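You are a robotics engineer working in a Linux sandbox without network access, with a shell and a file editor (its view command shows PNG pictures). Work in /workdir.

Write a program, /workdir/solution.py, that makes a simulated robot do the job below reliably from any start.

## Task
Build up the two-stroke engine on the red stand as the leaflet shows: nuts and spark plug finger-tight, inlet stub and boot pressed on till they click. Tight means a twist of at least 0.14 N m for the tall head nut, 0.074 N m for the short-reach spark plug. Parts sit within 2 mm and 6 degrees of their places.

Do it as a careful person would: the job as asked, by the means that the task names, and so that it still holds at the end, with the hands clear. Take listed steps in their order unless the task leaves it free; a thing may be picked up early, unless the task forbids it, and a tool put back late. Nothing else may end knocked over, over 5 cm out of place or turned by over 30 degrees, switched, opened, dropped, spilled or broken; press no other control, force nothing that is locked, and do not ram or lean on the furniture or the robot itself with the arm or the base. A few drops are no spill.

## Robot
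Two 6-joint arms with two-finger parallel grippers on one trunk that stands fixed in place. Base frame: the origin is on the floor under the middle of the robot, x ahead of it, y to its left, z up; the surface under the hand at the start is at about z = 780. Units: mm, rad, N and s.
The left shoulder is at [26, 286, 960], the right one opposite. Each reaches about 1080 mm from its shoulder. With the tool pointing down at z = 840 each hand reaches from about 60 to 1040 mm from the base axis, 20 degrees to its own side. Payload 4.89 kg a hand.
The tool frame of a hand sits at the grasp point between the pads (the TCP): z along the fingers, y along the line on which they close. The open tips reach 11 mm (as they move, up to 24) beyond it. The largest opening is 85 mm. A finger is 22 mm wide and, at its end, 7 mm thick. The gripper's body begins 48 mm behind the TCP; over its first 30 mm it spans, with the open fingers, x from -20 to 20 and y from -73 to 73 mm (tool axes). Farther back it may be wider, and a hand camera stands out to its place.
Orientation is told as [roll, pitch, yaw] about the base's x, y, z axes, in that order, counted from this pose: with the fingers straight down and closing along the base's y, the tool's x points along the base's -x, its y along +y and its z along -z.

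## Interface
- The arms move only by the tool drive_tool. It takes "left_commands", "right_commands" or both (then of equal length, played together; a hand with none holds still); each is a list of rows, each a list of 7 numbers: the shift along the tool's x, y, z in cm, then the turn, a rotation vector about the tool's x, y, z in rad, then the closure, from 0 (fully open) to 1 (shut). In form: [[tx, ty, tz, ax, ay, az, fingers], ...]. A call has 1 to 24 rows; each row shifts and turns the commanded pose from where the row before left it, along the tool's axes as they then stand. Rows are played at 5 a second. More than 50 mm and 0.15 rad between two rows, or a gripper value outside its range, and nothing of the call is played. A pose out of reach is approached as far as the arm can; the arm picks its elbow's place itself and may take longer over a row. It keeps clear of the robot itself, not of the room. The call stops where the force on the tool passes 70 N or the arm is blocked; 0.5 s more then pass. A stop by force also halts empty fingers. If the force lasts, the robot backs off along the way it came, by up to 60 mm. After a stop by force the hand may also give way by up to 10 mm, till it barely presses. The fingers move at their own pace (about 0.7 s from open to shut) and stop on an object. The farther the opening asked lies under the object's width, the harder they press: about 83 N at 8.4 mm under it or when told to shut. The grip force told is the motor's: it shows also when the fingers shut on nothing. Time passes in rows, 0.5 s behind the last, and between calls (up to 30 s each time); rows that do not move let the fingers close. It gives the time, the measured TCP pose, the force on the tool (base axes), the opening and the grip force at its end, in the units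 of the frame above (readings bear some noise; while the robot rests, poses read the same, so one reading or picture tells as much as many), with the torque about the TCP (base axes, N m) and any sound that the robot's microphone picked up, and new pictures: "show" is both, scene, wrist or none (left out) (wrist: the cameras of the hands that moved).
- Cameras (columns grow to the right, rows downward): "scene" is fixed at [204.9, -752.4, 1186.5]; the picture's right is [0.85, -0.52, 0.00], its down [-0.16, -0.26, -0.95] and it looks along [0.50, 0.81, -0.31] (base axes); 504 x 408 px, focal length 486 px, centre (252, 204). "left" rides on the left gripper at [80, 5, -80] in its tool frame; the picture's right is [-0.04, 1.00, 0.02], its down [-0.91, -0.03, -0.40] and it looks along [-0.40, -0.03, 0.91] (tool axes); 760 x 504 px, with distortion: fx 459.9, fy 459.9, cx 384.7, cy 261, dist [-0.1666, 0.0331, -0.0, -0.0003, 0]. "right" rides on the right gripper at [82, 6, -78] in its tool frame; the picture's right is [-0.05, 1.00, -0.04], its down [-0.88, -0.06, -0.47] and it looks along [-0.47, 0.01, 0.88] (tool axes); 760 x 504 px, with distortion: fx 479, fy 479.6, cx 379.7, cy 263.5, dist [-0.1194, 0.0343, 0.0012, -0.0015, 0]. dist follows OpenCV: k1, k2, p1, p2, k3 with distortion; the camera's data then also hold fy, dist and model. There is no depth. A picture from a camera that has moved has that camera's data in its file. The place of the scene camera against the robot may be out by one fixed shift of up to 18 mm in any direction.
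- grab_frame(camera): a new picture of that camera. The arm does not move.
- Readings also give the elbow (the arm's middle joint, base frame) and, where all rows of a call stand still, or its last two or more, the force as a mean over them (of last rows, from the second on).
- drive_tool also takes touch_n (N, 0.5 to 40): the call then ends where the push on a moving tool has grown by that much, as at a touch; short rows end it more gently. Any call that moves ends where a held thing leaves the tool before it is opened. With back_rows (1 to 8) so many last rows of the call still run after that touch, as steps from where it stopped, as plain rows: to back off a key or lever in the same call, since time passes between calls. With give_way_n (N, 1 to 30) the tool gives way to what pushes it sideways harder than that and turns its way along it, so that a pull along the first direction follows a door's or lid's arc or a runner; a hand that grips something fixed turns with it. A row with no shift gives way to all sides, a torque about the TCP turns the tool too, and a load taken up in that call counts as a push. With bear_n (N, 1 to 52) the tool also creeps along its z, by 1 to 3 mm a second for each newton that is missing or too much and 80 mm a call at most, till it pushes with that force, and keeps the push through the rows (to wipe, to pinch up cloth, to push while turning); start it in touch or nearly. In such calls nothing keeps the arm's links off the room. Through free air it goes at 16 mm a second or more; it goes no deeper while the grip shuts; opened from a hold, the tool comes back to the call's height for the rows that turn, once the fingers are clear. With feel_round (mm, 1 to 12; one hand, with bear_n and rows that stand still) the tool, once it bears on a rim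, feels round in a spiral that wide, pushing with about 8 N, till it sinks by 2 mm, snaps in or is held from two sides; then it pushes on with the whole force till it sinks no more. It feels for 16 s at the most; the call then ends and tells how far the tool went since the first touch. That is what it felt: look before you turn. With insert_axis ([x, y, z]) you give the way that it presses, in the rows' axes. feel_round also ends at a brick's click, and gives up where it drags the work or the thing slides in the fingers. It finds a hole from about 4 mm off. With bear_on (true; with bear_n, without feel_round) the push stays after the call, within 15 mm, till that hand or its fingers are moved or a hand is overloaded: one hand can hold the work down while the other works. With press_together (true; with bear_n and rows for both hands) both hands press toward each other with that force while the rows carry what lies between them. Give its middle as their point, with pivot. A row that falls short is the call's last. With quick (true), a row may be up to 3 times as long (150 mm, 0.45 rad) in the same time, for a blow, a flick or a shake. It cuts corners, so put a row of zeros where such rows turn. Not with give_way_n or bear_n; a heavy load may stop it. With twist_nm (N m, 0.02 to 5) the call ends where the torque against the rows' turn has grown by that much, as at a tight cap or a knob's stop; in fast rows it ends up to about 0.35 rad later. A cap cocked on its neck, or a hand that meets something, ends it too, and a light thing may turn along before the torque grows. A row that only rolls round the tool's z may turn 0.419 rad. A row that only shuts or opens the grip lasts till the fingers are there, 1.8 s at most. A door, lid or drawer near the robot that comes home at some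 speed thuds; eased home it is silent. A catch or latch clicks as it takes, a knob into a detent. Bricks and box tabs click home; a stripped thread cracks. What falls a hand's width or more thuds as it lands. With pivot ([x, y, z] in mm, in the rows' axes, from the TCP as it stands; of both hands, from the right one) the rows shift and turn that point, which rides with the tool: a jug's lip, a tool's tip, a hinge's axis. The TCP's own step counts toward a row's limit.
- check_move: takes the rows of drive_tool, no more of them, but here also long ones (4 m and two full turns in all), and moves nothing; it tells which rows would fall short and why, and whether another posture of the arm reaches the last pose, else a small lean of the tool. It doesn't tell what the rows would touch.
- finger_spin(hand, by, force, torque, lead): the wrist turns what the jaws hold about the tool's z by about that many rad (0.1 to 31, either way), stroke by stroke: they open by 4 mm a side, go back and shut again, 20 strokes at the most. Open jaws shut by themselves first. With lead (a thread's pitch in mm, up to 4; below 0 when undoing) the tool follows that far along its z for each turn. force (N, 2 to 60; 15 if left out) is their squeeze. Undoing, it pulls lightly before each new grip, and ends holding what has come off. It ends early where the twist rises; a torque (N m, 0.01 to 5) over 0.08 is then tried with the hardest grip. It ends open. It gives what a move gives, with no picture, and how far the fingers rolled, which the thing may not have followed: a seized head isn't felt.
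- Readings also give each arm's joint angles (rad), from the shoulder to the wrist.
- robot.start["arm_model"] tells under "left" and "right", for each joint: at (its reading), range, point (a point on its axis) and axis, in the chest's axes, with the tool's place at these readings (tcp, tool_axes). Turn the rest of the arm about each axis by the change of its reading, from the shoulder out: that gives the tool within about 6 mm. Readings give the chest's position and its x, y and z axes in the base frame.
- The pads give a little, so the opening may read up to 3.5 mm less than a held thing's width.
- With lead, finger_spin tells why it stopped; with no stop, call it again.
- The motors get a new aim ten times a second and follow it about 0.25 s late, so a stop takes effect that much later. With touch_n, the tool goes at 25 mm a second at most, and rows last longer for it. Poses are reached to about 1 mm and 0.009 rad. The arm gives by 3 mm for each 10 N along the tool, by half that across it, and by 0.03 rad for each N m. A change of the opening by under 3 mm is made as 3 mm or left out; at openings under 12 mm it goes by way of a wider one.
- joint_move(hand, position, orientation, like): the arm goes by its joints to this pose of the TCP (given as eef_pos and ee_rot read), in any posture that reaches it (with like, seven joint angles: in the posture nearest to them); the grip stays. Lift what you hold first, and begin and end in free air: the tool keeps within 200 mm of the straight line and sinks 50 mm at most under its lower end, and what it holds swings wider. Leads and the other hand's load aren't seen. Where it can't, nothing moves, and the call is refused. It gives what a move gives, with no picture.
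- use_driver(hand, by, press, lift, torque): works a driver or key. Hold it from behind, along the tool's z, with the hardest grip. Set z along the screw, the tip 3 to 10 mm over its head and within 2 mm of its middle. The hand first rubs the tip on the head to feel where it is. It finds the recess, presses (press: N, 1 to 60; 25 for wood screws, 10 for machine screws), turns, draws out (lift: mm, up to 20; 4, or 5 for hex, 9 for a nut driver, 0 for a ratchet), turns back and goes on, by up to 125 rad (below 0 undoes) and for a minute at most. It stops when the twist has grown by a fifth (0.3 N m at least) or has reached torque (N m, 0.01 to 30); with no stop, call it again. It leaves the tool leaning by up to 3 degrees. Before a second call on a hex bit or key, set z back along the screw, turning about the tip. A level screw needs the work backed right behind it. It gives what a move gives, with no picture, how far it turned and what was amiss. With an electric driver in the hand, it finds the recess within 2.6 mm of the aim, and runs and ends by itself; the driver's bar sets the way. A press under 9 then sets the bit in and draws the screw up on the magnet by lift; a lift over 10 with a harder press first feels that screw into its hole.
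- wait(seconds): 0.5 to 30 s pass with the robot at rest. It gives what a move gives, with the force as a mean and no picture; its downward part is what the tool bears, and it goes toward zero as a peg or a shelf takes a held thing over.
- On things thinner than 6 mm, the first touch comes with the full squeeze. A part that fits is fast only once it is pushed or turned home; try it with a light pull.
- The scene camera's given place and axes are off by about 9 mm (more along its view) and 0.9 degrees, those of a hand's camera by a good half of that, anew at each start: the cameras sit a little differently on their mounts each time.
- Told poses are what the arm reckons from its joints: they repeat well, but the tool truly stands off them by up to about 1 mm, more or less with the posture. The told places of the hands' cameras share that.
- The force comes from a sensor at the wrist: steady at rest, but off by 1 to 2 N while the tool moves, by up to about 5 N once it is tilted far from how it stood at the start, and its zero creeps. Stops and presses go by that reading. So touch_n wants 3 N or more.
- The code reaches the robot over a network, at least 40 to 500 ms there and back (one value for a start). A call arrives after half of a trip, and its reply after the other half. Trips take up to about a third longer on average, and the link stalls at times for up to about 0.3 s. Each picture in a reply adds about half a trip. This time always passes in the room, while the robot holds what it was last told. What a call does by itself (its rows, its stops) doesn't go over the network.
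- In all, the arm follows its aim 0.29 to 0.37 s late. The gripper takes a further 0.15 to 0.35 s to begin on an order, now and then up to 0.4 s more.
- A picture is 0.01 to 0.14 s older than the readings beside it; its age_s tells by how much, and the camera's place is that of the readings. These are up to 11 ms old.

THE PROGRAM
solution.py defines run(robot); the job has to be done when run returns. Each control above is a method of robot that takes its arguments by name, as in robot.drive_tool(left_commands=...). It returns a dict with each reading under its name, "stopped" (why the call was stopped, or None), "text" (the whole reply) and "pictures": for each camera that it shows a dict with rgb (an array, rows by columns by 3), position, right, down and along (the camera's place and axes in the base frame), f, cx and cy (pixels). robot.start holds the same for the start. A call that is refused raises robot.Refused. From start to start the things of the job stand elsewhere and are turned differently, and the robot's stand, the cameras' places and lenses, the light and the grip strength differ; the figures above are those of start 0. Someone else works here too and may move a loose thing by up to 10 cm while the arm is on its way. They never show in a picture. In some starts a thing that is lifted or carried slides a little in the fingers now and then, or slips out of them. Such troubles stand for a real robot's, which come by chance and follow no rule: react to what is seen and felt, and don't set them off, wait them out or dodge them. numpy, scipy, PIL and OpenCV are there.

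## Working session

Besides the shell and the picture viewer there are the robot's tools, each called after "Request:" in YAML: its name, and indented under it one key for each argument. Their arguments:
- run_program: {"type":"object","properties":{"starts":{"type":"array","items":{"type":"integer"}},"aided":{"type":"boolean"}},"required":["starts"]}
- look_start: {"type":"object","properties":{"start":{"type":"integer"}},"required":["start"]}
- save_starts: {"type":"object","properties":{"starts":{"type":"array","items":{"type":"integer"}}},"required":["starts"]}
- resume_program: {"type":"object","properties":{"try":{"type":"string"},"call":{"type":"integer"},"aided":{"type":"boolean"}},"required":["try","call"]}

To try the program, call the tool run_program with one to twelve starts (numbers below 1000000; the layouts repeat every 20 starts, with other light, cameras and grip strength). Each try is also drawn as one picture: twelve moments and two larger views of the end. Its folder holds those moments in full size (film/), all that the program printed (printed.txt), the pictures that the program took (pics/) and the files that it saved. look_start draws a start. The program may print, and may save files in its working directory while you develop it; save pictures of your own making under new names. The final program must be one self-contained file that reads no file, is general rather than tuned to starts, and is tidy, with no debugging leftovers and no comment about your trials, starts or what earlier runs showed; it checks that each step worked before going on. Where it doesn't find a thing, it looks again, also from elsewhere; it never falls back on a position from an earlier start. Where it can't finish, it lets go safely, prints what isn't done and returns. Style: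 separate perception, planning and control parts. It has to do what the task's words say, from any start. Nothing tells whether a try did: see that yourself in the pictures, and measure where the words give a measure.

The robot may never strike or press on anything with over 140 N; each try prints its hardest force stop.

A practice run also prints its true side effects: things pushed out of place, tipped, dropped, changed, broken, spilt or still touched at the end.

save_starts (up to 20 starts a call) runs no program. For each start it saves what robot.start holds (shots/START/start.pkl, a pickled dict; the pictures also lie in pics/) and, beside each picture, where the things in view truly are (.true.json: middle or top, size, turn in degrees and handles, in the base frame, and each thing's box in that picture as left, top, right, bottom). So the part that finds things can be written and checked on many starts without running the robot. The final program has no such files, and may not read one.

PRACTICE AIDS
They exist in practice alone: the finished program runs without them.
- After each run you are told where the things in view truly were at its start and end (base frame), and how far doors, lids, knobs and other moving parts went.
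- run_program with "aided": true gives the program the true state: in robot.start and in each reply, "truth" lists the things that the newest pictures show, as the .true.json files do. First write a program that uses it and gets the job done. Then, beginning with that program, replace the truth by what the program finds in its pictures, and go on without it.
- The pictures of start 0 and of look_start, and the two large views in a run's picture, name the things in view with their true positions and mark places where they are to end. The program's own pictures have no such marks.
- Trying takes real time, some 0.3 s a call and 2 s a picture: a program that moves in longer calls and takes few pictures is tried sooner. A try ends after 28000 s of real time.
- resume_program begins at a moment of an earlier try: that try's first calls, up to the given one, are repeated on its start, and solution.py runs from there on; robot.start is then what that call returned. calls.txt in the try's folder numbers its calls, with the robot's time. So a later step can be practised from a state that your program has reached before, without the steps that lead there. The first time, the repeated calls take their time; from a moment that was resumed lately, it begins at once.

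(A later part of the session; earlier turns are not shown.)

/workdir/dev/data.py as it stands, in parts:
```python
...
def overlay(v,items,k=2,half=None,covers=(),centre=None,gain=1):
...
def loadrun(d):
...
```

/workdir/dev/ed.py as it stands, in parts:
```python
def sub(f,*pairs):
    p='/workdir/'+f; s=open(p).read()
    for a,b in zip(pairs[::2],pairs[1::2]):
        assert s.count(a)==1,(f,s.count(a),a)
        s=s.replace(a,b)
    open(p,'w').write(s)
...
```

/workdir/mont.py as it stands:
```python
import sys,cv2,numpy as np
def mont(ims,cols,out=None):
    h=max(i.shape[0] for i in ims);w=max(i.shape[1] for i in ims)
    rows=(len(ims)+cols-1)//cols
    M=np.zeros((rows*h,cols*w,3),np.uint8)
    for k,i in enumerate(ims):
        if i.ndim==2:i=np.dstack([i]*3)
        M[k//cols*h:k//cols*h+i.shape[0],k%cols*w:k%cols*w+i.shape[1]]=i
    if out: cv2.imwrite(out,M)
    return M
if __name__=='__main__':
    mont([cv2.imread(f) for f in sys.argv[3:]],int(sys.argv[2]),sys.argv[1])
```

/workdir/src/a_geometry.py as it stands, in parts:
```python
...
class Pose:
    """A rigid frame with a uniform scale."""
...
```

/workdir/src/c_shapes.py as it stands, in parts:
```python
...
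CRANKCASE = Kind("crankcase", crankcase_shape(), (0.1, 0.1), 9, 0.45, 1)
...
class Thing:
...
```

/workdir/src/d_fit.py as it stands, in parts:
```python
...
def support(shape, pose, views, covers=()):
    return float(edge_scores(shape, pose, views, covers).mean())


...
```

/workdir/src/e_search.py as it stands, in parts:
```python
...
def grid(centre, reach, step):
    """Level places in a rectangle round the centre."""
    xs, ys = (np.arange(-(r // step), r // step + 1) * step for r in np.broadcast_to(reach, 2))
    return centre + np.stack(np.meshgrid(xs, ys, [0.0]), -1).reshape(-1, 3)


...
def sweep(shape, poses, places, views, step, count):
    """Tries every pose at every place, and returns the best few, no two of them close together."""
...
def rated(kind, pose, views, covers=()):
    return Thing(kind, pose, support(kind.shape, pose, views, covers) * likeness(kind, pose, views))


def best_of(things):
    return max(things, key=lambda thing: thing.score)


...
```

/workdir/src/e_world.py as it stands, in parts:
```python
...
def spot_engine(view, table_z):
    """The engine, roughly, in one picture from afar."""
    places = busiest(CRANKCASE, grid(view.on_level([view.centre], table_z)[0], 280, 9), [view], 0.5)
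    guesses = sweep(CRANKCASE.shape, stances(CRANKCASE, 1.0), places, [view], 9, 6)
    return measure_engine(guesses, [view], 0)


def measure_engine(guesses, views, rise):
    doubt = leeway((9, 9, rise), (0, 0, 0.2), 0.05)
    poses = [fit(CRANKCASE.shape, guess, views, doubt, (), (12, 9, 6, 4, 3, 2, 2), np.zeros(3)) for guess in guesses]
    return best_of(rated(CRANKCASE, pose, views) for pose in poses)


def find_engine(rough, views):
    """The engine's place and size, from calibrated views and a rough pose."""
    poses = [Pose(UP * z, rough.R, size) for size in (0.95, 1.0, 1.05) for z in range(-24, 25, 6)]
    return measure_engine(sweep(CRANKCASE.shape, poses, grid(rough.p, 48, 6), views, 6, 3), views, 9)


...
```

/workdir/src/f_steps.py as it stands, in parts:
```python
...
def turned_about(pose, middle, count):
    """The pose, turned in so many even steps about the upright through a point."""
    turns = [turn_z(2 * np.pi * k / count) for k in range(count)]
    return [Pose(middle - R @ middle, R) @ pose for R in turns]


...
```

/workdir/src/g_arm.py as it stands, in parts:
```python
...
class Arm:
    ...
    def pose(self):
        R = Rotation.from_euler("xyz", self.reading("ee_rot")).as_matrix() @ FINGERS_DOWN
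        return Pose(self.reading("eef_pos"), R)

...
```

```bash
cd /workdir && sed -n 95,310p src/c_shapes.py
```

```text
        sight, centre, (middles, radii) = unit(eye - points), points.mean(0), self.balls
        off_sight = norm(np.cross(middles - centre, unit(eye - centre)))
        for normals, offsets in compress(self.planes, off_sight < radii + norm(points - centre).max()):
            rate = sight @ normals.T
            rate[np.abs(rate) < 1e-9] = 1e-9
            meet = (offsets + margin - points @ normals.T) / rate
            enter = np.where(rate < 0, meet, 0).max(1)
            hidden |= np.maximum(enter, 0) < np.where(rate > 0, meet, np.inf).min(1)
        return hidden

    def outline_from(self, eye, most=2000):
        """Places and tangents of the edges that are visible from eye."""
        facing = np.einsum("nij,nj->ni", self.edges[:, 2:], eye - self.edges[:, 0]) > 0
        edges = self.edges[np.where(self.sharp, facing.any(1), facing[:, 0] != facing[:, 1])]
        edges = edges[np.linspace(0, len(edges) - 1, min(most, len(edges))).round().astype(int)]
        edges = edges[~self.hides(edges[:, 0], eye)]
        return edges[:, 0], edges[:, 1]

    def distance(self, points):
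        """A lower bound of each point's distance from the body, below zero inside it."""
        return np.min([(points @ normals.T - offsets).max(-1) for normals, offsets in self.planes], 0)


STUDS = np.array([(-28.0, -28.0), (28.0, 28.0), (28.0, -28.0), (-28.0, 28.0)])   # dowels go on the first two
INLET = np.array([74.0, 0.0, 80.0])
BOARD_Z, DECK_Z, STUD_TOP_Z = 9.0, 92.0, 190.0
NEST = Pose(np.array([-72.0, 78.5, BOARD_Z]))                # the middle of the floor of the walled nest on the tray
NEST_ROOM, NEST_WALL, NEST_DEPTH = (13.25, 15.75), 6.5, 19.5   # half sizes inside; the low walls' thickness and height
WASHER_POSTS = [(x, -99.0, 18.0) for x in (-84.5, -40.5, 3.5, 47.5)]
FACING_FRONT = Pose(np.zeros(3), turn([np.pi / 2, 0, 0]))


def crankcase_shape():
    shape = Shape(3.0, 130)
    shape.solid(slab(210, 150, 0, 14), 0, 12, "top")
    shape.solid(slab(82, 82, 13), 12, DECK_Z, "top").mark(disc(47.4), DECK_Z)
    shape.solid(disc(40), DECK_Z, 116.6, "top sides")
    shape.solid(slab(44, 50, 1, INLET[0]), 25, INLET[2], "top").mark(slab(25.5, 31.5, 1, INLET[0]), INLET[2])
    shape.solid(slab(160, 50, 0, 25), 25, 56, "")
    shape.solid(disc(56, 0, 45), -66, -41, "", FACING_FRONT).solid(disc(13, 0, 45), 41, 66, "", FACING_FRONT)
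    for k, (x, y) in enumerate(STUDS):
        shape.solid(disc(5.6, x, y), DECK_Z, 174, "sides").solid(disc(6, x, y), 174, STUD_TOP_Z, "top sides")
        if k < 2:
            shape.mark(disc(10.3, x, y), DECK_Z)
    return shape


def plate_shape(side, radius, height, hole, bore, bevel=0.0):
    shape = Shape().solid(slab(side, side, radius), 0, height - bevel, "top").mark(disc(bore), height)
    for x, y in STUDS:
        shape.mark(disc(hole, x, y), height)
    return shape


def barrel_shape():
    shape = plate_shape(84, 13, 79, 10.3, 40.4, 1.1)
    shape.solid(disc(27, 0, 36.8), 42, 53.8, "top sides", FACING_FRONT).mark(disc(20.7, 0, 36.8), 53.8, 1, FACING_FRONT)
    return shape.solid(slab(47, 12.5, 0, 0, 36.8), 50.5, 53.8, frame=FACING_FRONT)


def head_shape():
    shape = Shape().solid(slab(84, 84, 14), 0, 8, "top")
    for x, y in STUDS:
        shape.solid(disc(16.6, x, y), 8, 17.6, "top").mark(disc(7, x, y), 18)
    shape.solid(disc(23), 8, 11.2, "top").mark(disc(14.7), 11.2)
    fins = [(25, x, y) for x in (-29, 29) for y in (-14, -7, 0, 7, 14)]
    fins += [(29, 0, side * y) for side in (-1, 1) for y in (21, 28, 35, 40.6)]
    for length, x, y in fins:
        shape.solid(slab(length, 2, 0, x, y), 8, 23.6, "top")
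    return shape


def reed_shape():
    shape = Shape().solid(slab(40, 46, 5), 25, 29, "top bottom")
    shape.solid(disc(21.7), 29, 40, "top sides").mark(disc(17), 40)
    wedge = np.array([(-2.0, 0.0), (2.0, 0.0), (12.0, 25.0), (-12.0, 25.0)])
    return shape.solid(wedge, -15, 15, frame=FACING_FRONT)


def tube_shape(outer, inner, height, spacing):
    return Shape(spacing).solid(disc(outer), 0, height).mark(disc(inner), height).mark(disc(inner), 0, -1)


def nut_shape():
    shape = Shape(1.2).solid(disc(13.7), 0, 1.3).solid(disc(12, sides=6), 1.3, 19.6, "top sides")
    return shape.mark(disc(6), 20).mark(disc(7.6), 0, -1)


def plug_shape():
    shape = Shape(1.2).solid(disc(13.6), 0, 10.3, "sides bottom").solid(disc(19.2), 10.3, 18, "sides bottom")
    shape.solid(disc(20.6, sides=6), 18, 26).solid(disc(12.4), 26, 52, "sides")
    return shape.solid(disc(12.4), 52, 54, "sides", taper=0.55).solid(disc(6), 54, 61, "top sides")


def boot_shape():
    shape = Shape().solid(disc(20.6), 0, 26, "sides bottom").mark(disc(13), 0, -1)
    shape.solid(disc(20.6), 26, 29, "sides", taper=0.87).solid(disc(18), 29, 42, "sides")
    return shape.solid(disc(18), 42, 44, "top sides", taper=0.83)


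def stub_shape():
    return tube_shape(30.6, 22.4, 32, 2.0).solid(disc(30.7), 19.7, 27.1, "top bottom")


def tray_shape():
    """The board for the small parts, with its posts, pegs and nests."""
    shape = Shape(3.0, 120).solid(slab(229, 259), 0, BOARD_Z, "top")
    for x, y, top in WASHER_POSTS:
        shape.solid(disc(11, x, y), BOARD_Z, top, "").solid(disc(4.5, x, -51.5), BOARD_Z, 16.5, "")
    for diameter, x, y, top in [(4, -84.5, -2, 15), (4, -40.5, -2, 15), (10, 73.5, 20, 18.5), (18, 0, 78, 14),
                                (24.5, 74, 88, 21.5)]:
        shape.solid(disc(diameter, x, y), BOARD_Z, top, "top")
    for side in (-1, 1):
        shape.solid(slab(NEST_WALL, 39.5, 0, side * 16.5, 0), 0, 26.5, "top", NEST)
        shape.solid(slab(26.5, NEST_WALL, 0, 0, side * 19), 0, NEST_DEPTH, "top", NEST)
    return shape


def rack_shape():
    """The board for the large parts. The origin is under the base gasket, and x points away from the head gasket."""
    shape = Shape(3.0, 120).solid(slab(260, 283, 0, -70, 76.5), 0, BOARD_Z, "top")
    return shape.solid(slab(28, 84), BOARD_Z, 24, "").solid(slab(24, 84, 0, -135), BOARD_Z, 24, "")


@dataclass(eq=False)
class Kind:
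    """What the things of one sort look like, and how they may be found."""
    name: str
    shape: Shape
    tint: tuple                 # redness and yellowness
    step: float                 # how finely it has to be searched for
    sure: float                 # score from which it counts as found
    folds: int = 0              # into how many like sectors it parts round its axis; 0 if it is round
    tilts: tuple = (0,)         # degrees from upright at which it can rest
    perches: tuple = (0,)       # heights over the ground at which it rests
    twists: tuple = ()          # degrees round its axis that leave it looking nearly the same
    two_ended: bool = False     # whether it looks nearly the same end for end

    @cached_property
    def height(self):
        return self.shape.skin[:, 2].max()

    @cached_property
    def radius(self):
        return norm(self.shape.skin[:, :2]).max()

    @property
    def middle(self):
        return UP * self.height / 2


GREY, BRASS, WOOD = (0.02, 0.06), (0.2, 0.62), (0.2, 0.42)
CRANKCASE = Kind("crankcase", crankcase_shape(), (0.1, 0.1), 9, 0.45, 1)
TRAY = Kind("tray", tray_shape(), WOOD, 9, 0.45, 2, twists=(180,))
RACK = Kind("rack", rack_shape(), WOOD, 9, 0.45, 1)
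REED = Kind("reed block", reed_shape(), GREY, 5, 0.5, 2, (0, 54, 72, 180), twists=(90,))
STUB = Kind("inlet stub", stub_shape(), (0.07, 0.13), 4, 0.5, 0, (0, 90), two_ended=True)
DOWEL = Kind("dowel", tube_shape(9.7, 6.4, 14, 1.2), BRASS, 2.5, 0.48, 0, (0, 90))
BASE_GASKET = Kind("base gasket", plate_shape(76, 10, 1.2, 10.6, 49), (-0.38, 0.11), 6, 0.55, 4, perches=(5, 24))
BARREL = Kind("barrel", barrel_shape(), GREY, 6, 0.5, 1, perches=(0, 9), twists=(90, 180, 270))
HEAD_GASKET = Kind("head gasket", plate_shape(76, 10, 1.2, 7, 41.5), (0.55, 0.62), 6, 0.55, 4, perches=(5, 24))
HEAD = Kind("head", head_shape(), GREY, 5, 0.42, 2, perches=(5, 20), twists=(90,))
WASHER = Kind("washer", Shape(1.2).solid(disc(15), 0, 1.6, "top").mark(disc(6.8), 1.6), GREY, 3, 0.55, perches=(0, 9))
NUT = Kind("nut", nut_shape(), BRASS, 3, 0.4, 0, (0, 91.5), twists=(30,), two_ended=True)
PLUG = Kind("spark plug", plug_shape(), GREY, 4, 0.38, 0, (0, 90), twists=(30,), two_ended=True)
BOOT = Kind("boot", boot_shape(), (1.45, 0.55), 4, 0.42, 0, (0, 90), two_ended=True)
PERCHES = {WASHER: (TRAY, WASHER_POSTS), BASE_GASKET: (RACK, [(0, 0, 24)]), HEAD_GASKET: (RACK, [(-135, 0, 24)])}


@dataclass(eq=False)
class Thing:
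    kind: Kind
    pose: Pose
    score: float = 0.0          # how well the pictures bear it out

    @property
    def middle(self):
        return self.pose(self.kind.middle)

    @property
    def skin(self):
        return self.pose(self.kind.shape.skin)

    @property
    def sureness(self):
        return self.score / self.kind.sure


OPEN = 85.0


def tip_reach(width):
    """How far the fingertips stand out beyond the TCP at this opening."""
    return np.interp(width, [0, 8, 15, 30, 50, 70, 85], [23.8, 24.2, 24.2, 23.4, 20.7, 16.2, 10.6])


def finger_boxes(width):
    """The finger on the tool's +y side, as boxes of (half width, y from, y to, z from, z to)."""
    face, tip = width / 2, tip_reach(width)
    return [(11, face, face + 7.5, tip - 38, tip), (8, face + 7, face + 14, tip - 38, tip - 4),
            (14, face + 3, face + 31, tip - 62, tip - 38), (20, 0, face + 31, -78, -48)]


def mask_hand(view, tool, width):
    """Marks the part of the picture that the fingers cover."""
    for half, near, far, back, tip in finger_boxes(width)[:3]:
        corners = np.array([(x, y, z) for x in (-half, half) for y in (near, far) for z in (back, tip)])
        for side in (1, -1):
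            pixels = view.project(tool(corners * [1, side, 1]))
            cv2.fillConvexPoly(view.free, cv2.convexHull(pixels.round().astype(np.int32)), 0)
    view.free = cv2.erode(view.free, np.ones((7, 7)))
```

```bash
cd /workdir && cat dev/data.py dev/t6.py dev/all.sh dev/dbg.py dev/x2.py dev/x3.py dev/who.py
```

```text
import glob,pickle,sys,os,time,json
sys.path.insert(0,'/workdir')
from mont import mont
for f in sorted(glob.glob('/workdir/src/*.py')): exec(compile(open(f).read(),f,'exec'))
KINDS={k.name:k for k in list(globals().values()) if isinstance(k,Kind)}; SHAPES={n:k.shape for n,k in KINDS.items()}
np.set_printoptions(precision=2,suppress=True,linewidth=170)
def survey(s):
    d=[x for x in glob.glob(f'/workdir/runs/00[567]_start{s}')][0]
    L=pickle.load(open(d+'/log.pkl','rb')); fs=sorted(glob.glob(d+'/pics/*.png'))[3:]
    M={'left':Mount(),'right':Mount()}; out=[]
    for e,f in zip(L['log'],fs):
        assert e['side'] in f
        v=View(dict(e['cam'],rgb=cv2.imread(f)[:,:,::-1]),M[e['side']]); v.tag=e['tag']; v.side=e['side']; v.read=e['read']; v.target=e['target']
        v.tool=Pose(np.array(e['read'][v.side+'_eef_pos']),Rotation.from_euler('xyz',e['read'][v.side+'_ee_rot']).as_matrix()@FINGERS_DOWN)
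        if 'mask_hand' in globals(): mask_hand(v,v.tool,85)
        out.append(v)
    cf=f'/workdir/dev/cal/{s}.pkl'
    if os.path.exists(cf):
        for k,(p,R) in pickle.load(open(cf,'rb')).items(): M[k].error=Pose(p,R)
    return out,L['truth']
def scale_of(T):
    nom={'finn':(84,97,79),'gree':(76,76),'cyli':(84,84,24),'reed':(40,46,40),'rubb':(31,31,32)}
    a=np.array([(x,n) for t in T for x,n in zip(t.get('size',()),nom.get(t['name'][:4],()))]); return a[:,0]@a[:,1]/(a[:,1]@a[:,1])
def rect(v,pose,z,x0,x1,y0,y1,k=4,grid=10):
    X,Y=np.meshgrid(np.arange(x0,x1,1/k),np.arange(y1,y0,-1/k))
    im=sample(v.rgb,v.project(pose(np.dstack([X,Y,X*0+z]))),cv2.INTER_CUBIC,cv2.BORDER_CONSTANT)[:,:,::-1].copy()
    for x in range(-300,300,grid):
        for y in range(-300,300,grid): cv2.circle(im,(int((x-x0)*k),int((y1-y)*k)),2 if x==0 or y==0 else 1,(0,255,0) if x*y else (255,0,0),-1)
    return im
def tpose(T,name,i=0):
    t=[t for t in T if t['name'].startswith(name)][i]
    return Pose(np.array([*t['centre'][:2],t['foot_top_z'][0]]),turn_z(np.radians(t['yaw'])),scale_of(T))
def runview(f,mount):
    return View(dict(json.load(open(f+'.json')),rgb=cv2.imread(f+'.png')[:,:,::-1]),mount)
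def overlay(v,items,k=2,half=None,covers=(),centre=None,gain=1):
    im=cv2.resize(v.rgb[:,:,::-1],None,fx=k,fy=k,interpolation=cv2.INTER_CUBIC); allp=[]
    if gain!=1: im=cv2.convertScaleAbs(im,alpha=gain)
    for sh,po in items:
        sh=SHAPES[sh] if isinstance(sh,str) else sh
        _,px,n=visible_edges(sh,po,v,covers); allp.append(v.project(po(sh.edges[:,0].mean(0))))
        if not len(px): continue
        o,c=edge_offsets(v,px,n,2.)
        for p,g in zip(px,c*np.exp(-.5*o*o/.81)): cv2.circle(im,tuple(np.round(((p+.5)*k-.5)*8).astype(int)),7,(0,255,0) if g>.4 else (255,0,255),-1,cv2.LINE_AA,3)
    if half:
        c=(np.mean(allp,0) if centre is None else v.project(centre))*k
        im=cv2.warpAffine(im,np.array([[1,0,round(half-c[0])],[0,1,round(half-c[1])]],float),(2*half,2*half))
    return im
def label(im,t,y=14):
    im=np.ascontiguousarray(im); cv2.putText(im,str(t),(3,y),0,.45,(0,0,0),3); cv2.putText(im,str(t),(3,y),0,.45,(255,255,255),1); return im
def loadrun(d):
    d=glob.glob(f'/workdir/runs/{d}')[0]
    L=pickle.load(open(d+'/log.pkl','rb')); fs=[f for f in glob.glob(d+'/pics/*.png') if 'scene' not in f and '/000_' not in f]
    fs.sort(key=lambda f:int(os.path.basename(f).split('_')[0]))
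    M={'left':Mount(),'right':Mount()}
    for k,t in L['mounts'].items(): M[k].error=Pose(*t)
    def get(i):
        e,f=L['log'][i],fs[i]; assert e['side'] in f
        v=runview(f[:-4],M[e['side']]); v.side=e['side']; v.tool=Pose(*e['tool']); v.width=e['width']; v.e=e; v.file=f; v.i=i
        v.fits=[(t,k,Pose(*p),sc) for t,k,p,sc in e['fits']]
        mask_hand(v,v.tool,v.width); return v
    get.L=L; get.n=len(L['log']); get.dir=d
    return get
def benchof(get,k):
    R=get.L['states'][k]; b=Bench(Pose(*R['engine'])); b.fitted={STEPS[i]:Pose(*p) for i,p in R['fitted']}
    b.boards={KINDS[n]:Thing(KINDS[n],Pose(*p)) for n,p in R['boards']}; b.loose=[Thing(KINDS[n],Pose(*p),.6) for n,p in R['loose']]; return b
from data import *
for s in map(int,sys.argv[1:]):
    V,T=survey(s); sc=scale_of(T); t0=time.time()
    v=V[1]; keep=v.mount.error; v.mount.error=Pose(np.zeros(3))
    G=sweep(CRANKCASE.shape,stances(CRANKCASE,1.0),busiest(CRANKCASE,grid(np.array([600,0,780.]),(260,240),9),[v],0.5),[v],9,6)
    C=sorted([rated(CRANKCASE,fit(CRANKCASE.shape,g,[v],leeway((9,9,0),(0,0,.2),.05),reaches=(12,9,6,4,3,2)),[v]) for g in G],key=lambda t:-t.score)
    v.mount.error=keep; t1=time.time()
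    B=[v for v in V if v.side=='right' and v.tag in('board','engine')]
    G=sweep(CRANKCASE.shape,[Pose(UP*z,C[0].pose.R,k) for k in (.95,1,1.05) for z in range(-18,19,6)],grid(at_height(C[0].pose.p,780),42,6),B,6,2)
    E=best_of([rated(CRANKCASE,fit(CRANKCASE.shape,g,B,leeway((9,9,9),(0,0,.2),.05),reaches=(12,9,6,4,3,2,2)),B) for g in G]); t2=time.time()
    B=B[:5]
    G=sweep(TRAY.shape,stances(TRAY,E.pose.scale),grid(E.pose.p+[0,-290,0],(220,150),9),B[:1]+B[3:4],9,4)
    Y=sorted([refine(TRAY,g,B,rise=.5,tilt=0) for g in G],key=lambda t:-t.score); Y[0]=right_way_round(Y[0],B,rise=.5,tilt=0); t3=time.time()
    print(s,'E %.2f'%E.score,'tray',[round(c.score,2) for c in Y[:2]],Y[0].pose.p-E.pose.p,'%.0f'%np.degrees(Y[0].pose.yaw),[(tpose(T,n).p-E.pose.p)[:2].round() for n in ('gree','copp','finn','cyli')],flush=True)
    pickle.dump([(t.pose.p,t.pose.R,t.pose.scale) for t in (E,Y[0])],open(f'cal/w{s}.pkl','wb'))
#!/bin/bash
export OMP_NUM_THREADS=1 OPENBLAS_NUM_THREADS=1; cd /workdir/dev
python3 $1 0 1 2 3 4 5 6 7 8 9 > /tmp/a 2>&1 &  python3 $1 10 11 12 13 14 15 16 17 18 19 > /tmp/b 2>&1; wait; cat /tmp/a /tmp/b


# ---- development helpers
import pickle, time
np.set_printoptions(precision=2,suppress=True,linewidth=200)
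LOG=[]; STATE={}
def T3(p): return (p.p,p.R,p.scale)
def ps(p): return '%s y%.1f t%.1f'%(p.p,np.degrees(p.yaw),np.degrees(p.tilt))
def wrapf(owner,name,after,before=None):
    g=globals(); f=g[name] if owner is None else getattr(owner,name)
    def w(*a,**k):
        b=before(*a,**k) if before else None
        r=f(*a,**k); after(r,b,*a,**k); return r
    if owner is None: g[name]=w
    else: setattr(owner,name,w)
def mark(views,tag,kind,pose,score=0):
    for v in views: v.log['fits'].append((tag,kind,T3(pose),score))
def _pic(v,b,a):
    v.log=dict(side=a.side,tool=(a.pose.p,a.pose.R),width=a.width,fits=[],tag='',t=a.reply['time_s'],step=STATE.get('step',-1),truth=STATE.get('truth')); LOG.append(v.log)
wrapf(Arm,'picture',_pic)
def _drive(r,b,a,rows,**k):
    if k or r:
        h=re.search(r'heard:.*',a.reply['text'])
        print('      %.0f %s d%s F%s Tz%.2f w%.1f/%.0f %s %s'%(a.reply['time_s'],','.join('%s%g'%(n[:2],x) for n,x in k.items() if n!='insert_axis'),(a.pose.p-b).round(1),a.reading('force'),a.reading('wrist_torque')[2],a.width,a.squeeze,'STOP' if r and ('changed by' in r or 'grew by' in r) else (r or '').split('): ')[-1][:70],h.group(0) if h else ''))
    elif 'heard:' in a.reply['text']: print('      %.0f'%a.reply['time_s'],re.search(r'heard:.*',a.reply['text']).group(0))
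wrapf(Arm,'drive',_drive,lambda a,*x,**k:a.pose.p)
wrapf(Arm,'tighten',lambda r,b,a,*x:print('    tighten',r,a.reply.get('fingers rolled'),a.reply['stopped'] if not r else ''))
wrapf(Arm,'grip_lightly',lambda r,b,a,w,*x:print('    light w %.1f asked %.1f reads %.1f f %.1f'%(w,a.asked_width,a.width,a.squeeze)))
wrapf(Arm,'grip',lambda r,b,a,w:STATE.setdefault('gl',[]).append('%.1f:%.1f'%(w,a.squeeze)) if w>66 and a.squeeze>.5 else 0)
wrapf(Arm,'grip_lightly',lambda *a:print('    levels',*STATE.pop('gl',[])))
wrapf(None,'calibrate',lambda r,b,V:print('  cal',len(V),len(r[0]),'%.2f'%r[1],V[0].mount.error.p,turn_vector(V[0].mount.error.R)*1000))
wrapf(None,'measure_engine',lambda r,b,g,V,x:print('  engine %.2f'%r.score,ps(r.pose),'s %.4f'%r.pose.scale))
def _search(r,b,s,w,c,re_,V,*x):
    print('  search',' '.join('%s%.0f'%(t.kind.name[:2],t.score*100) for t in r))
    for t in r: mark(V,'search',t.kind.name,t.pose,t.score)
wrapf(Bench,'search',_search)
def _again(r,b,t,v,c): print('    again #%d %.2f'%(len(LOG)-1,r.score),r.middle-t.middle,'%.0f deg'%np.degrees(norm(turn_vector(r.pose.R@t.pose.R.T)))); mark([v],'again',t.kind.name,r.pose,r.score)
wrapf(None,'look_again',_again)
def _fing(r,b,k,h,tool,u,v,*x):
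    a=STATE['f'].arm; print('    hand #%d %.2f'%(len(LOG)-1,r.score),r.middle-h(k.middle),np.degrees(turn_vector(r.pose.R@h.R.T)).round(1),'w%.1f/%.0f'%(a.width,a.squeeze)); mark([v],'hand',k.name,tool@r.pose,r.score)
wrapf(None,'in_fingers',_fing)
def _foll(r,b,s,V,about,*x,**k): print('    follow %.2f'%r,s.engine(b.inverse()(about))-about,'%.2f'%np.degrees(s.engine.yaw-b.yaw)); mark(V,'follow','engine',s.engine)
wrapf(Bench,'follow_engine',_foll,lambda s,*a,**k:s.engine)
def _seat(r,b,s,st,V): print('    seat #%d %.2f'%(len(LOG)-1,r.score),ps(s.seat(st).inverse()@r.pose)); mark(V,'seat',st.kind.name,r.pose,r.score)
wrapf(Bench,'on_seat',_seat)
def _choose(t,b,p):
    if t.thing: g=t.grasp.grip; print('    plan %s %s %.1f/%.1f a%.2f h%g p%g s%g%s open %.1f fall %.1f'%('seat' if t.to_seat else 'DETOUR '+t.thing.kind.name,t.thing.middle.round(),t.cost,t.grasp.cost,g.angle,g.height,g.past,g.aside,' E'*g.endwise,t.grasp.opening-t.grasp.width,t.placing.fall))
wrapf(Planner,'choose',_choose)
wrapf(Fitter,'lower',lambda r,b,f,st,home,m,fall,*x:print('    lower aim',b,'left %.1f meets %.1f fall %.1f'%(r,m,fall)),lambda f,st,home,*x:(f.arm.pose.p-home.p)[:2])
wrapf(None,'exhaust_side',lambda r,b,t,V:print('  exhaust',len(V),'%.0f lead %.0f'%(np.degrees(r[0].yaw),r[1]),[x['yaw'] for x in STATE.get('truth') or [] if x['name'][:4]=='finn']))
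def dump(f):
    b=f.bench
    return dict(engine=T3(b.engine),fitted=[(STEPS.index(s),T3(p)) for s,p in b.fitted.items()],boards=[(t.kind.name,T3(t.pose)) for t in b.boards.values()],loose=[(t.kind.name,T3(t.pose)) for t in b.loose],side=f.arm.side,mounts={k:T3(a.mount.error) for k,a in f.arms.items()},call=STATE['calls'],model=STATE['model'])
def save():
    f=STATE['f']; pickle.dump(dict(log=LOG,states=STATE['states'],mounts={k:T3(a.mount.error) for k,a in f.arms.items()}),open('log.pkl','wb'))
def _carry(f,st):
    STATE['step']=k=STEPS.index(st); STATE['states'][k]=dump(f); save()
    print('STEP',k,st.kind.name,'t %.0f call %d real %.0f'%(f.arm.reply['time_s'],STATE['calls'],time.time()-STATE['t0']))
    if k>=globals().get('STOP_AT',99): raise Unfinished('dev stop')
wrapf(None,'carry_out',lambda *a:0,_carry)
wrapf(Fitter,'__init__',lambda r,b,f,robot:STATE.update(f=f))
class Spy:
    def __init__(s,r): s._r=r; s.start=r.start; s.Refused=r.Refused
    def __getattr__(s,n):
        def f(**k):
            STATE['calls']+=1; r=getattr(s._r,n)(**k)
            if n=='grab_frame': STATE['truth']=r.get('truth')
            return r
        return f
_run=run
def run(robot):
    STATE.update(calls=0,states={},t0=time.time())
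    R=globals().get('RESUME')
    if R:
        K={k.name:k for k in list(globals().values()) if isinstance(k,Kind)}; P=lambda t:Pose(np.array(t[0]),np.array(t[1]),t[2])
        robot.start['arm_model']=R['model']; robot.start['pictures']={s:robot.grab_frame(camera=s)['pictures'][s] for s in ('left','right')}; STATE['calls']=R['call']+2
        def survey(f):
            f.bench=b=Bench(P(R['engine'])); b.fitted={STEPS[i]:P(p) for i,p in R['fitted']}; b.boards={K[n]:Thing(K[n],P(p)) for n,p in R['boards']}; b.loose=[Thing(K[n],P(p),.6) for n,p in R['loose']]; f.arm=f.arms[R['side']]
            for k,a in f.arms.items(): a.mount.error=P(R['mounts'][k])
        Scout.survey=survey
        co=carry_out; globals()['carry_out']=lambda f,st:st in f.bench.fitted or co(f,st)
    STATE['model']=robot.start['arm_model']
    try: _run(Spy(robot))
    except Exception as e:
        import traceback; print(traceback.format_exc()); STATE['step']='%s Error %r'%(STATE.get('step'),e)
    finally: save(); print(' '*1500+'\nEND real %.0f step %s'%(time.time()-STATE['t0'],STATE.get('step')))
STOP_AT=99

# experiments: fish_out on layout 9, forced drops on the others
STOP_AT=12
def true(n): print('    TRUE',[(t['name'][:4],t['centre'],t['foot_top_z']) for t in STATE.get('truth') or [] if t['name'].startswith(n)])
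DROP={}
_drv=Arm.drive
def drive(a,rows,**k):
    f=STATE['f']; st=STATE.get('step')
    if f.load and not k and len(rows)>8 and DROP.get(st) and max(norm(np.array(rows)[:,:3]))>1.2:
        n=int(DROP.pop(st)*len(rows)); rows=[list(r) for r in rows[:n+3]]
        for r in rows[n:]: r[6]=max(0,1-(f.load.grasp.width+5)/85)
        _drv(a,rows); _drv(a,a.still(4)); print('  FORCED DROP',f.load.thing.kind.name,a.pose.p.round(),'engine',f.bench.engine.inverse()(a.pose.p).round()); a.emptied=True
        return 'the held thing left the tool'
    return _drv(a,rows,**k)
Arm.drive=drive
_co=carry_out
TN={REED:'reed',STUB:'rubb',DOWEL:'holl',BASE_GASKET:'gree',BARREL:'finn',HEAD_GASKET:'copp',HEAD:'cyli',WASHER:'head w',NUT:'tall'}
def carry_out(f,st):
    try: _co(f,st)
    except Unfinished as e:
        if 'dev stop' in str(e) or st.kind in (BARREL,HEAD): raise
        print('  GIVEN UP',e); true(TN[st.kind]); f.free_hand(); f.astray=None
_haunts=Scout.haunts; Scout.haunts=lambda s,k:_haunts(s,k)[:4]
_main=_run
def _run(robot):
    global FISH
    if min(norm(np.subtract(k,robot.start["left_eef_pos"])) for k in WHO)>2:
        rng=np.random.default_rng(int(sum(robot.start["left_eef_pos"])*10))
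        for k,p in enumerate((.3,.3,.4,.4,.6,.2,.7,.3,.5,.5,.5,.5)):
            if rng.random()<p: DROP[k]=rng.uniform(.15,.9)
        return _main(robot)
    s=who(robot); FISH={9:(10,6.5,9,0,1),29:(12,9,6,1,1),49:(8,12,6,0,1),1009:(16,7,9,1,2.5)}[s]
    print('start',s); f=Fitter(robot); f.survey_right(); b=f.bench
    for _ in range(3):
        t=b.nested(DOWEL); true('holl'); print(b.boards[TRAY].pose.p,b.boards[TRAY].pose.yaw,t and (b.boards[TRAY].pose@NEST).inverse()(t.middle),t and t.pose.tilt)
        if not t: break
        try: f.fish_out(t)
        except Setback as e: print(e); f.arm.picture(); f.free_hand(); f.survey_tray(b.boards[TRAY].pose,f.look_over(b.boards[TRAY].pose.p))
WHO={(543, 142, 1170): 3, (541, 148, 1105): 1009, (545, 130, 1141): 500012, (541, 146, 1172): 8, (558, 54, 1087): 5, (555, 78, 1075): 17, (536, 164, 1183): 9, (554, 82, 1104): 2, (462, 108, 1181): 11, (542, 144, 1170): 13, (543, 139, 1112): 6, (559, 45, 1091): 14, (471, 52, 1141): 19, (544, 135, 1160): 29, (540, 149, 1122): 30, (538, 158, 1157): 49, (560, 197, 1083): 7, (537, 161, 1141): 0, (562, 218, 1126): 1010, (471, 58, 1141): 20, (524, 199, 1153): 10, (592, 272, 1161): 18, (535, 166, 1134): 15, (467, 81, 1150): 32, (469, 69, 1155): 12, (452, 143, 1193): 16, (574, 155, 1121): 50, (544, 135, 1126): 4, (541, 148, 1169): 40, (515, 222, 1144): 1}
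def who(robot): return min(WHO.items(),key=lambda kv:norm(np.subtract(kv[0],robot.start["left_eef_pos"])))[1]
```

```bash
cd /workdir && cat dev/ed.py && python3 - <<'E'
import sys; sys.path.insert(0,'dev')
from ed import *
sub('src/e_world.py','''    return measure_engine(sweep(CRANKCASE.shape, poses, grid(rough.p, 48, 6), views, 6, 3), views, 9)
''','''    engine = measure_engine(sweep(CRANKCASE.shape, poses, grid(rough.p, 48, 6), views, 6, 3), views, 9)
    return measure_engine(turned_about(engine.pose, engine.pose.p, 4), views, 9)   # deck and studs are square
''')
E
cat > dev/t24.py <<'E'
from data import *
for d in sys.argv[1:]:
    get=loadrun(d); V=[get(i) for i in range(1,6)]; E=Pose(*get.L['states'][0]['engine']) if 0 in get.L['states'] else None
    if E is None:
        v=get(0); keep=v.mount.error; v.mount.error=Pose(np.zeros(3)); E=spot_engine(v,780.).pose; v.mount.error=keep; E=find_engine(E,V).pose
    print(d,[round(measure_engine([p],V,9).score,2) for p in turned_about(E,E.p,4)],flush=True)
E
cd dev; export OMP_NUM_THREADS=1 OPENBLAS_NUM_THREADS=1; (python3 t24.py $(cd ../runs; ls -d 027_*) > /tmp/a 2>&1 & python3 t24.py $(cd ../runs; ls -d 026_*) > /tmp/b 2>&1; wait); cat /tmp/a /tmp/b
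```

```text
def sub(f,*pairs):
    p='/workdir/'+f; s=open(p).read()
    for a,b in zip(pairs[::2],pairs[1::2]):
        assert s.count(a)==1,(f,s.count(a),a)
        s=s.replace(a,b)
    open(p,'w').write(s)
def cut(f,a,b,new):
    """replace from the start of a up to (not including) b; b=None: to the end"""
    p='/workdir/'+f; s=open(p).read(); assert s.count(a)==1,(f,s.count(a),a)
    i=s.index(a); j=s.index(b,i+1) if b else len(s)
    open(p,'w').write(s[:i]+new+s[j:])
027_start1009 [0.76, 0.48, 0.6, 0.49]
027_start120 [0.54, 0.33, 0.35, 0.26]
027_start122 [0.58, 0.48, 0.74, 0.47]
027_start123 [0.74, 0.49, 0.56, 0.49]
027_start124 [0.7, 0.46, 0.56, 0.45]
027_start125 [0.75, 0.49, 0.59, 0.49]
027_start126 [0.74, 0.46, 0.57, 0.48]
027_start131 [0.78, 0.51, 0.58, 0.5]
027_start135 [0.77, 0.51, 0.63, 0.5]
027_start29 [0.77, 0.5, 0.6, 0.5]
027_start49 [0.43, 0.31, 0.31, 0.27]
027_start9 [0.8, 0.51, 0.64, 0.51]
026_start0 [0.73, 0.48, 0.56, 0.43]
026_start101 [0.7, 0.45, 0.53, 0.46]
026_start107 [0.8, 0.51, 0.64, 0.52]
026_start111 [0.74, 0.5, 0.54, 0.49]
026_start113 [0.81, 0.5, 0.62, 0.5]
026_start114 [0.7, 0.44, 0.52, 0.44]
026_start115 [0.64, 0.43, 0.42, 0.37]
026_start116 [0.7, 0.45, 0.55, 0.45]
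026_start117 [0.71, 0.49, 0.48, 0.42]
026_start118 [0.75, 0.49, 0.59, 0.49]
026_start119 [0.75, 0.49, 0.52, 0.47]
026_start9 [0.79, 0.51, 0.64, 0.51]
```

```bash
cd /workdir && for s in 49 120; do head -12 runs/027_start$s/printed.txt | cut -c1-200; done; cd dev; cat > t25.py <<'E'
from data import *
ims=[]
for d in ('027_start49','027_start120'):
    get=loadrun(d); V=[get(i) for i in range(1,6)]; E=Pose(*get.L['states'][0]['engine']) if 0 in get.L['states'] else None
    if E is None:
        v=get(0); keep=v.mount.error; v.mount.error=Pose(np.zeros(3)); E=spot_engine(v,780.).pose; v.mount.error=keep; E=find_engine(E,V).pose
    for v in V[:3:2]: ims.append(overlay(v,[('crankcase',E)],k=1.5,half=330))
cv2.imwrite('../v/a.png',np.vstack([np.hstack(ims[:2]),np.hstack(ims[2:])]))
E
python3 t25.py
```

```text
start 49
  engine 0.75 [470.64 119.28 780.  ] y-86.5 t0.0 s 0.9896
  cal 6 1431 0.18 [-0.53  2.68  8.92] [ 3.64 -2.   -2.38]
  engine 0.43 [475.13 116.54 779.03] y-86.4 t0.0 s 0.9773
  cal 11 2115 0.21 [-0.37  2.29  9.68] [ 4.03 -2.56 -1.82]
  engine 0.43 [475.13 116.54 778.51] y-86.5 t0.0 s 0.9764
  search bo69 wa84 wa82 wa81 wa81 do69 in71 sp49 re64 do57 nu46 nu40 nu38 nu35
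    TRUE [('holl', [538.0, -67.0, 794.0], [787.0, 801.0]), ('holl', [442.0, -107.0, 794.0], [787.0, 801.0])]
[ 453.13 -132.05  778.51] -1.562812122639884 [5.42 9.14 7.  ] 4.633734050599367e-06
      97 to5 d[  0.2   0.3 -28.9] F[-0.2  0.4  0.5] Tz-0.01 w22.4/0  
the fingers missed the dowel
  search bo69 wa84 wa84 wa83 wa83 in72 nu46 do55 nu44 do51 sp33 nu31 nu29 re26
  engine 0.75 [639.84  33.19 780.  ] y-82.0 t0.0 s 0.9496
  cal 6 1134 0.21 [ 2.54 -2.31  2.83] [ 1.83 -1.76 -4.4 ]
  engine 0.51 [636.55  34.05 779.36] y-81.6 t0.0 s 0.9423
  cal 11 2011 0.23 [ 2.87 -1.51  1.38] [ 2.58 -3.01 -2.86]
  engine 0.54 [636.53  34.07 779.6 ] y-81.8 t0.0 s 0.9457
  search bo75 wa89 wa89 wa88 wa88 do73 sp55 re72 in71 nu53 nu53 nu52 nu51 do56
  cal 9 2035 0.26 [-4.31  3.5   3.6 ] [ 0.98 -9.08  0.75]
  search he91 ba82 ba84 he62
  exhaust 0 25 lead -5 [115.0]
  exhaust 0 25 lead -5 [115.0]
  exhaust 1 115 lead -9 [115.0]
  exhaust 2 115 lead -9 [115.0]
```

View /workdir/v/a.png

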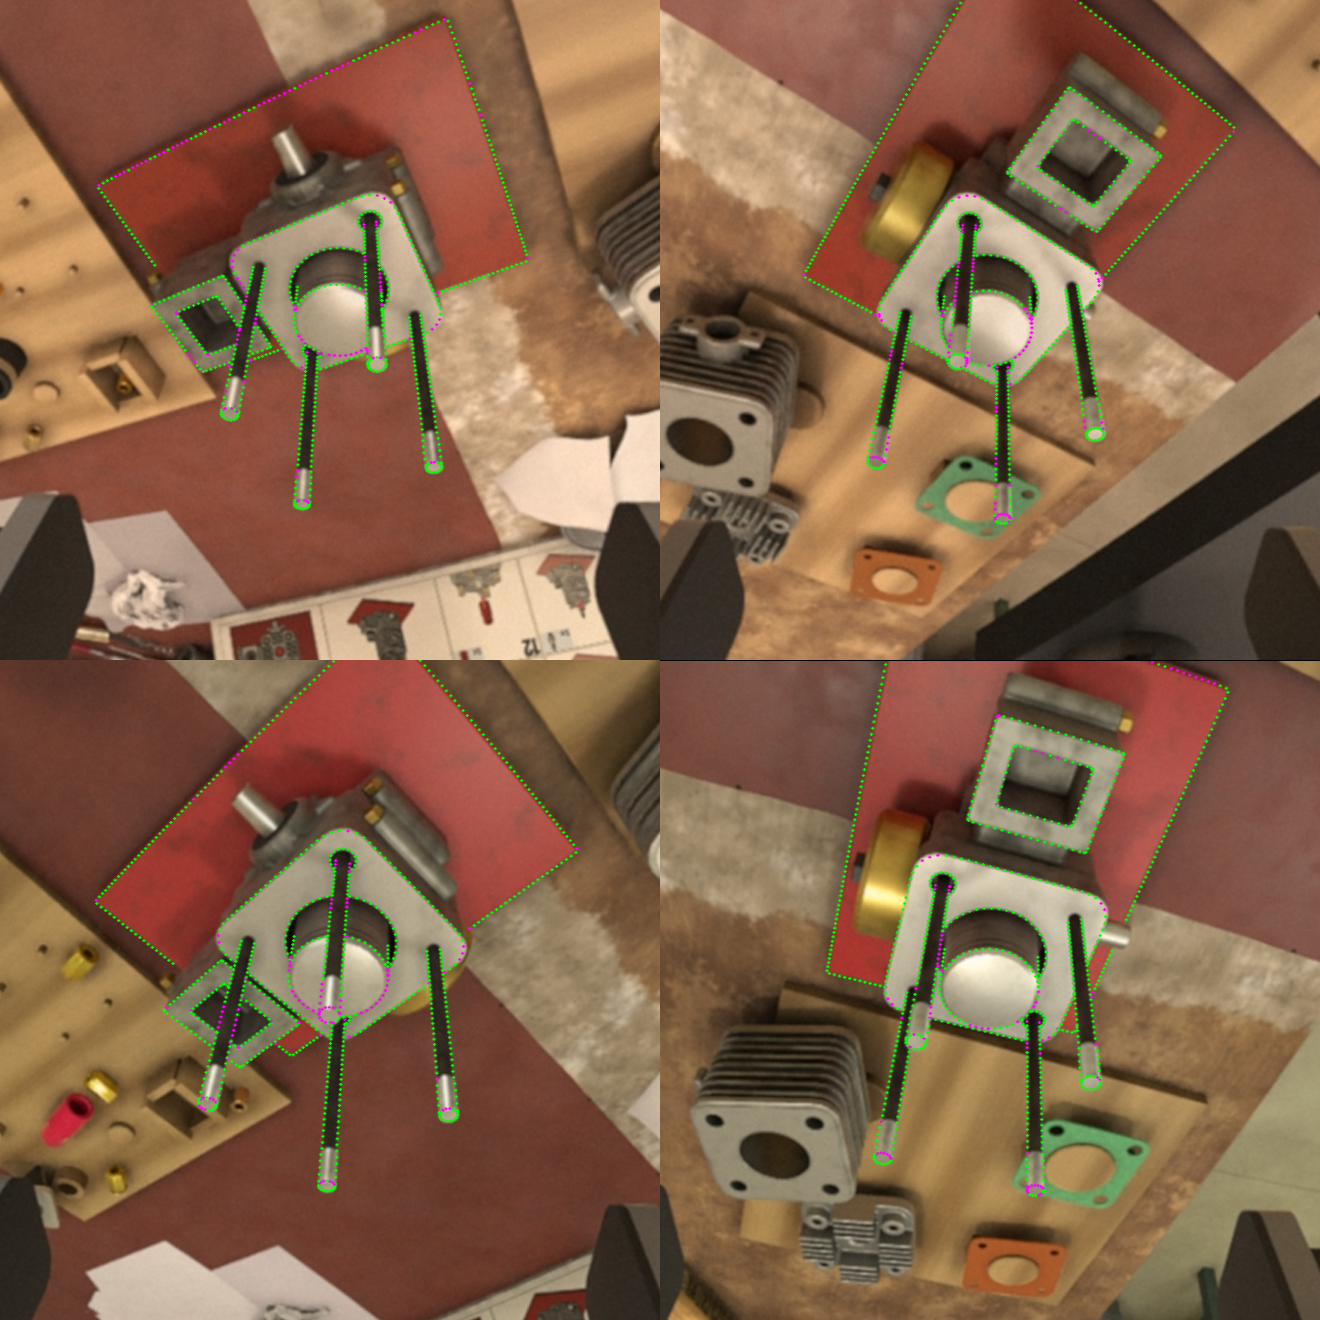

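```bash
cd /workdir && python3 - <<'E'
import sys; sys.path.insert(0,'dev')
from ed import *
sub('src/e_world.py','''    return best_of(rated(CRANKCASE, pose, views) for pose in poses)
''','''    return best_of(Thing(CRANKCASE, pose, support(CRANKCASE.shape, pose, views)) for pose in poses)
''')
sub('src/c_shapes.py','(0.1, 0.1), 9, 0.45, 1)','GREY, 9, 0.5, 1)')
E
for d in runs/027_start1[23]? runs/026_start1??; do echo $d $(grep -m1 "engine" $d/printed.txt | cut -c1-14) $(grep exhaust $d/printed.txt | tail -1); done; grep -v "^      " runs/027_start123/printed.txt | sed -n '/STEP 2/,$p' | cut -c1-150 | head -50
```

```text
runs/027_start120 engine 0.75 exhaust 6 115 lead 4 [115.0]
runs/027_start122 engine 0.55 exhaust 3 -88 lead 50 [-88.0]
runs/027_start123 engine 0.75 exhaust 3 -143 lead 64 [-143.0]
runs/027_start124 engine 0.77 exhaust 6 107 lead -13 [107.0]
runs/027_start125 engine 0.84 exhaust 3 -31 lead 54 [-31.0]
runs/027_start126 engine 0.75 exhaust 3 -168 lead 40 [-168.0]
runs/027_start131 engine 0.77 exhaust 3 -81 lead 57 [-81.0]
runs/027_start135 engine 0.81 exhaust 6 78 lead 20 [78.0]
runs/026_start101 engine 0.79 exhaust 3 -85 lead 56 [-86.0]
runs/026_start107 engine 0.81 exhaust 3 125 lead 55 [125.0]
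runs/026_start111 engine 0.66 exhaust 3 -81 lead 55 [-81.0]
runs/026_start113 engine 0.26 exhaust 3 103 lead 63 [103.0]
runs/026_start114 engine 0.72 exhaust 3 75 lead 45 [75.0]
runs/026_start115 engine 0.69 exhaust 6 78 lead 61 [78.0]
runs/026_start116 engine 0.68 exhaust 6 95 lead 49 [95.0]
runs/026_start117 engine 0.70 exhaust 3 -133 lead 58 [-133.0]
runs/026_start118 engine 0.77 exhaust 6 135 lead 29 [135.0]
runs/026_start119 engine 0.77 exhaust 6 45 lead 47 [45.0]
STEP 2 dowel t 350 call 159 real 605
    plan seat [ 575. -180.  787.] 0.4/0.0 a0.50 h10.5 p2.5 s4 open 8.0 fall 0.0
    again #49 0.79 [ 0.12 -0.1   0.  ] 0 deg
    hand #50 0.69 [-0.52  0.17  0.29] [ 0.  0. -0.] w9.2/87
    hand #51 0.75 [ 0.21 -0.18 -0.12] [ 0. -0. -0.] w9.2/86
    follow 0.79 [ 0.1  -0.12 -0.  ] 0.04
    lower aim [-0.43 -0.84] left 0.6 meets 96.9 fall 0.0
    follow 0.74 [-0.18  0.33 -0.  ] 0.01
    seat #53 0.76 [-0.13 -0.11  1.04] y0.1 t0.2
dowel: on
STEP 3 dowel t 391 call 182 real 659
    plan seat [ 764. -299.  787.] 0.5/0.0 a0.50 h10.5 p2.5 s4 open 8.0 fall 0.0
    again #54 0.82 [ 0.33 -0.28  0.  ] 0 deg
    hand #55 0.75 [ 0.07  0.42 -0.04] [-0. -0.  0.] w9.2/86
  FORCED DROP dowel [ 715.  -33. 1001.] engine [ 50.  36. 243.]
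  the held thing left the tool
    follow 0.72 [-0.01 -0.12 -0.  ] -0.02
    seat #57 0.18 [ 0.11 -0.1   5.57] y-2.1 t0.0
  search do60
  the fingers cannot get at the dowel
    follow 0.73 [0.07 0.06 0.  ] 0.02
    seat #63 0.17 [ 0.04  0.21 89.4 ] y-0.3 t0.1
  search do53
END real 766 step 3
Traceback (most recent call last):
  File "solution.py", line 2176, in run
    try: _run(Spy(robot))
  File "solution.py", line 2210, in _run
    return _main(robot)
  File "solution.py", line 2086, in run
    carry_out(fitter, step)
    ~~~~~~~~~^^^^^^^^^^^^^^
  File "solution.py", line 2198, in carry_out
    try: _co(f,st)
  File "solution.py", line 2106, in w
    r=f(*a,**k); after(r,b,*a,**k); return r
  File "solution.py", line 2060, in carry_out
    bring_part(fitter, step, failed)
    ~~~~~~~~~~^^^^^^^^^^^^^^^^^^^^^^
  File "solution.py", line 2030, in bring_part
    fitter.fish_out(bench.nested(step.kind))
    ~~~~~~~~~~~~~~~^^^^^^^^^^^^^^^^^^^^^^^^^
  File "solution.py", line 1862, in fish_out
    top = against.shifted(way * FISH[0] + UP * (depth + FISH[4]))
NameError: name 'FISH' is not defined
```

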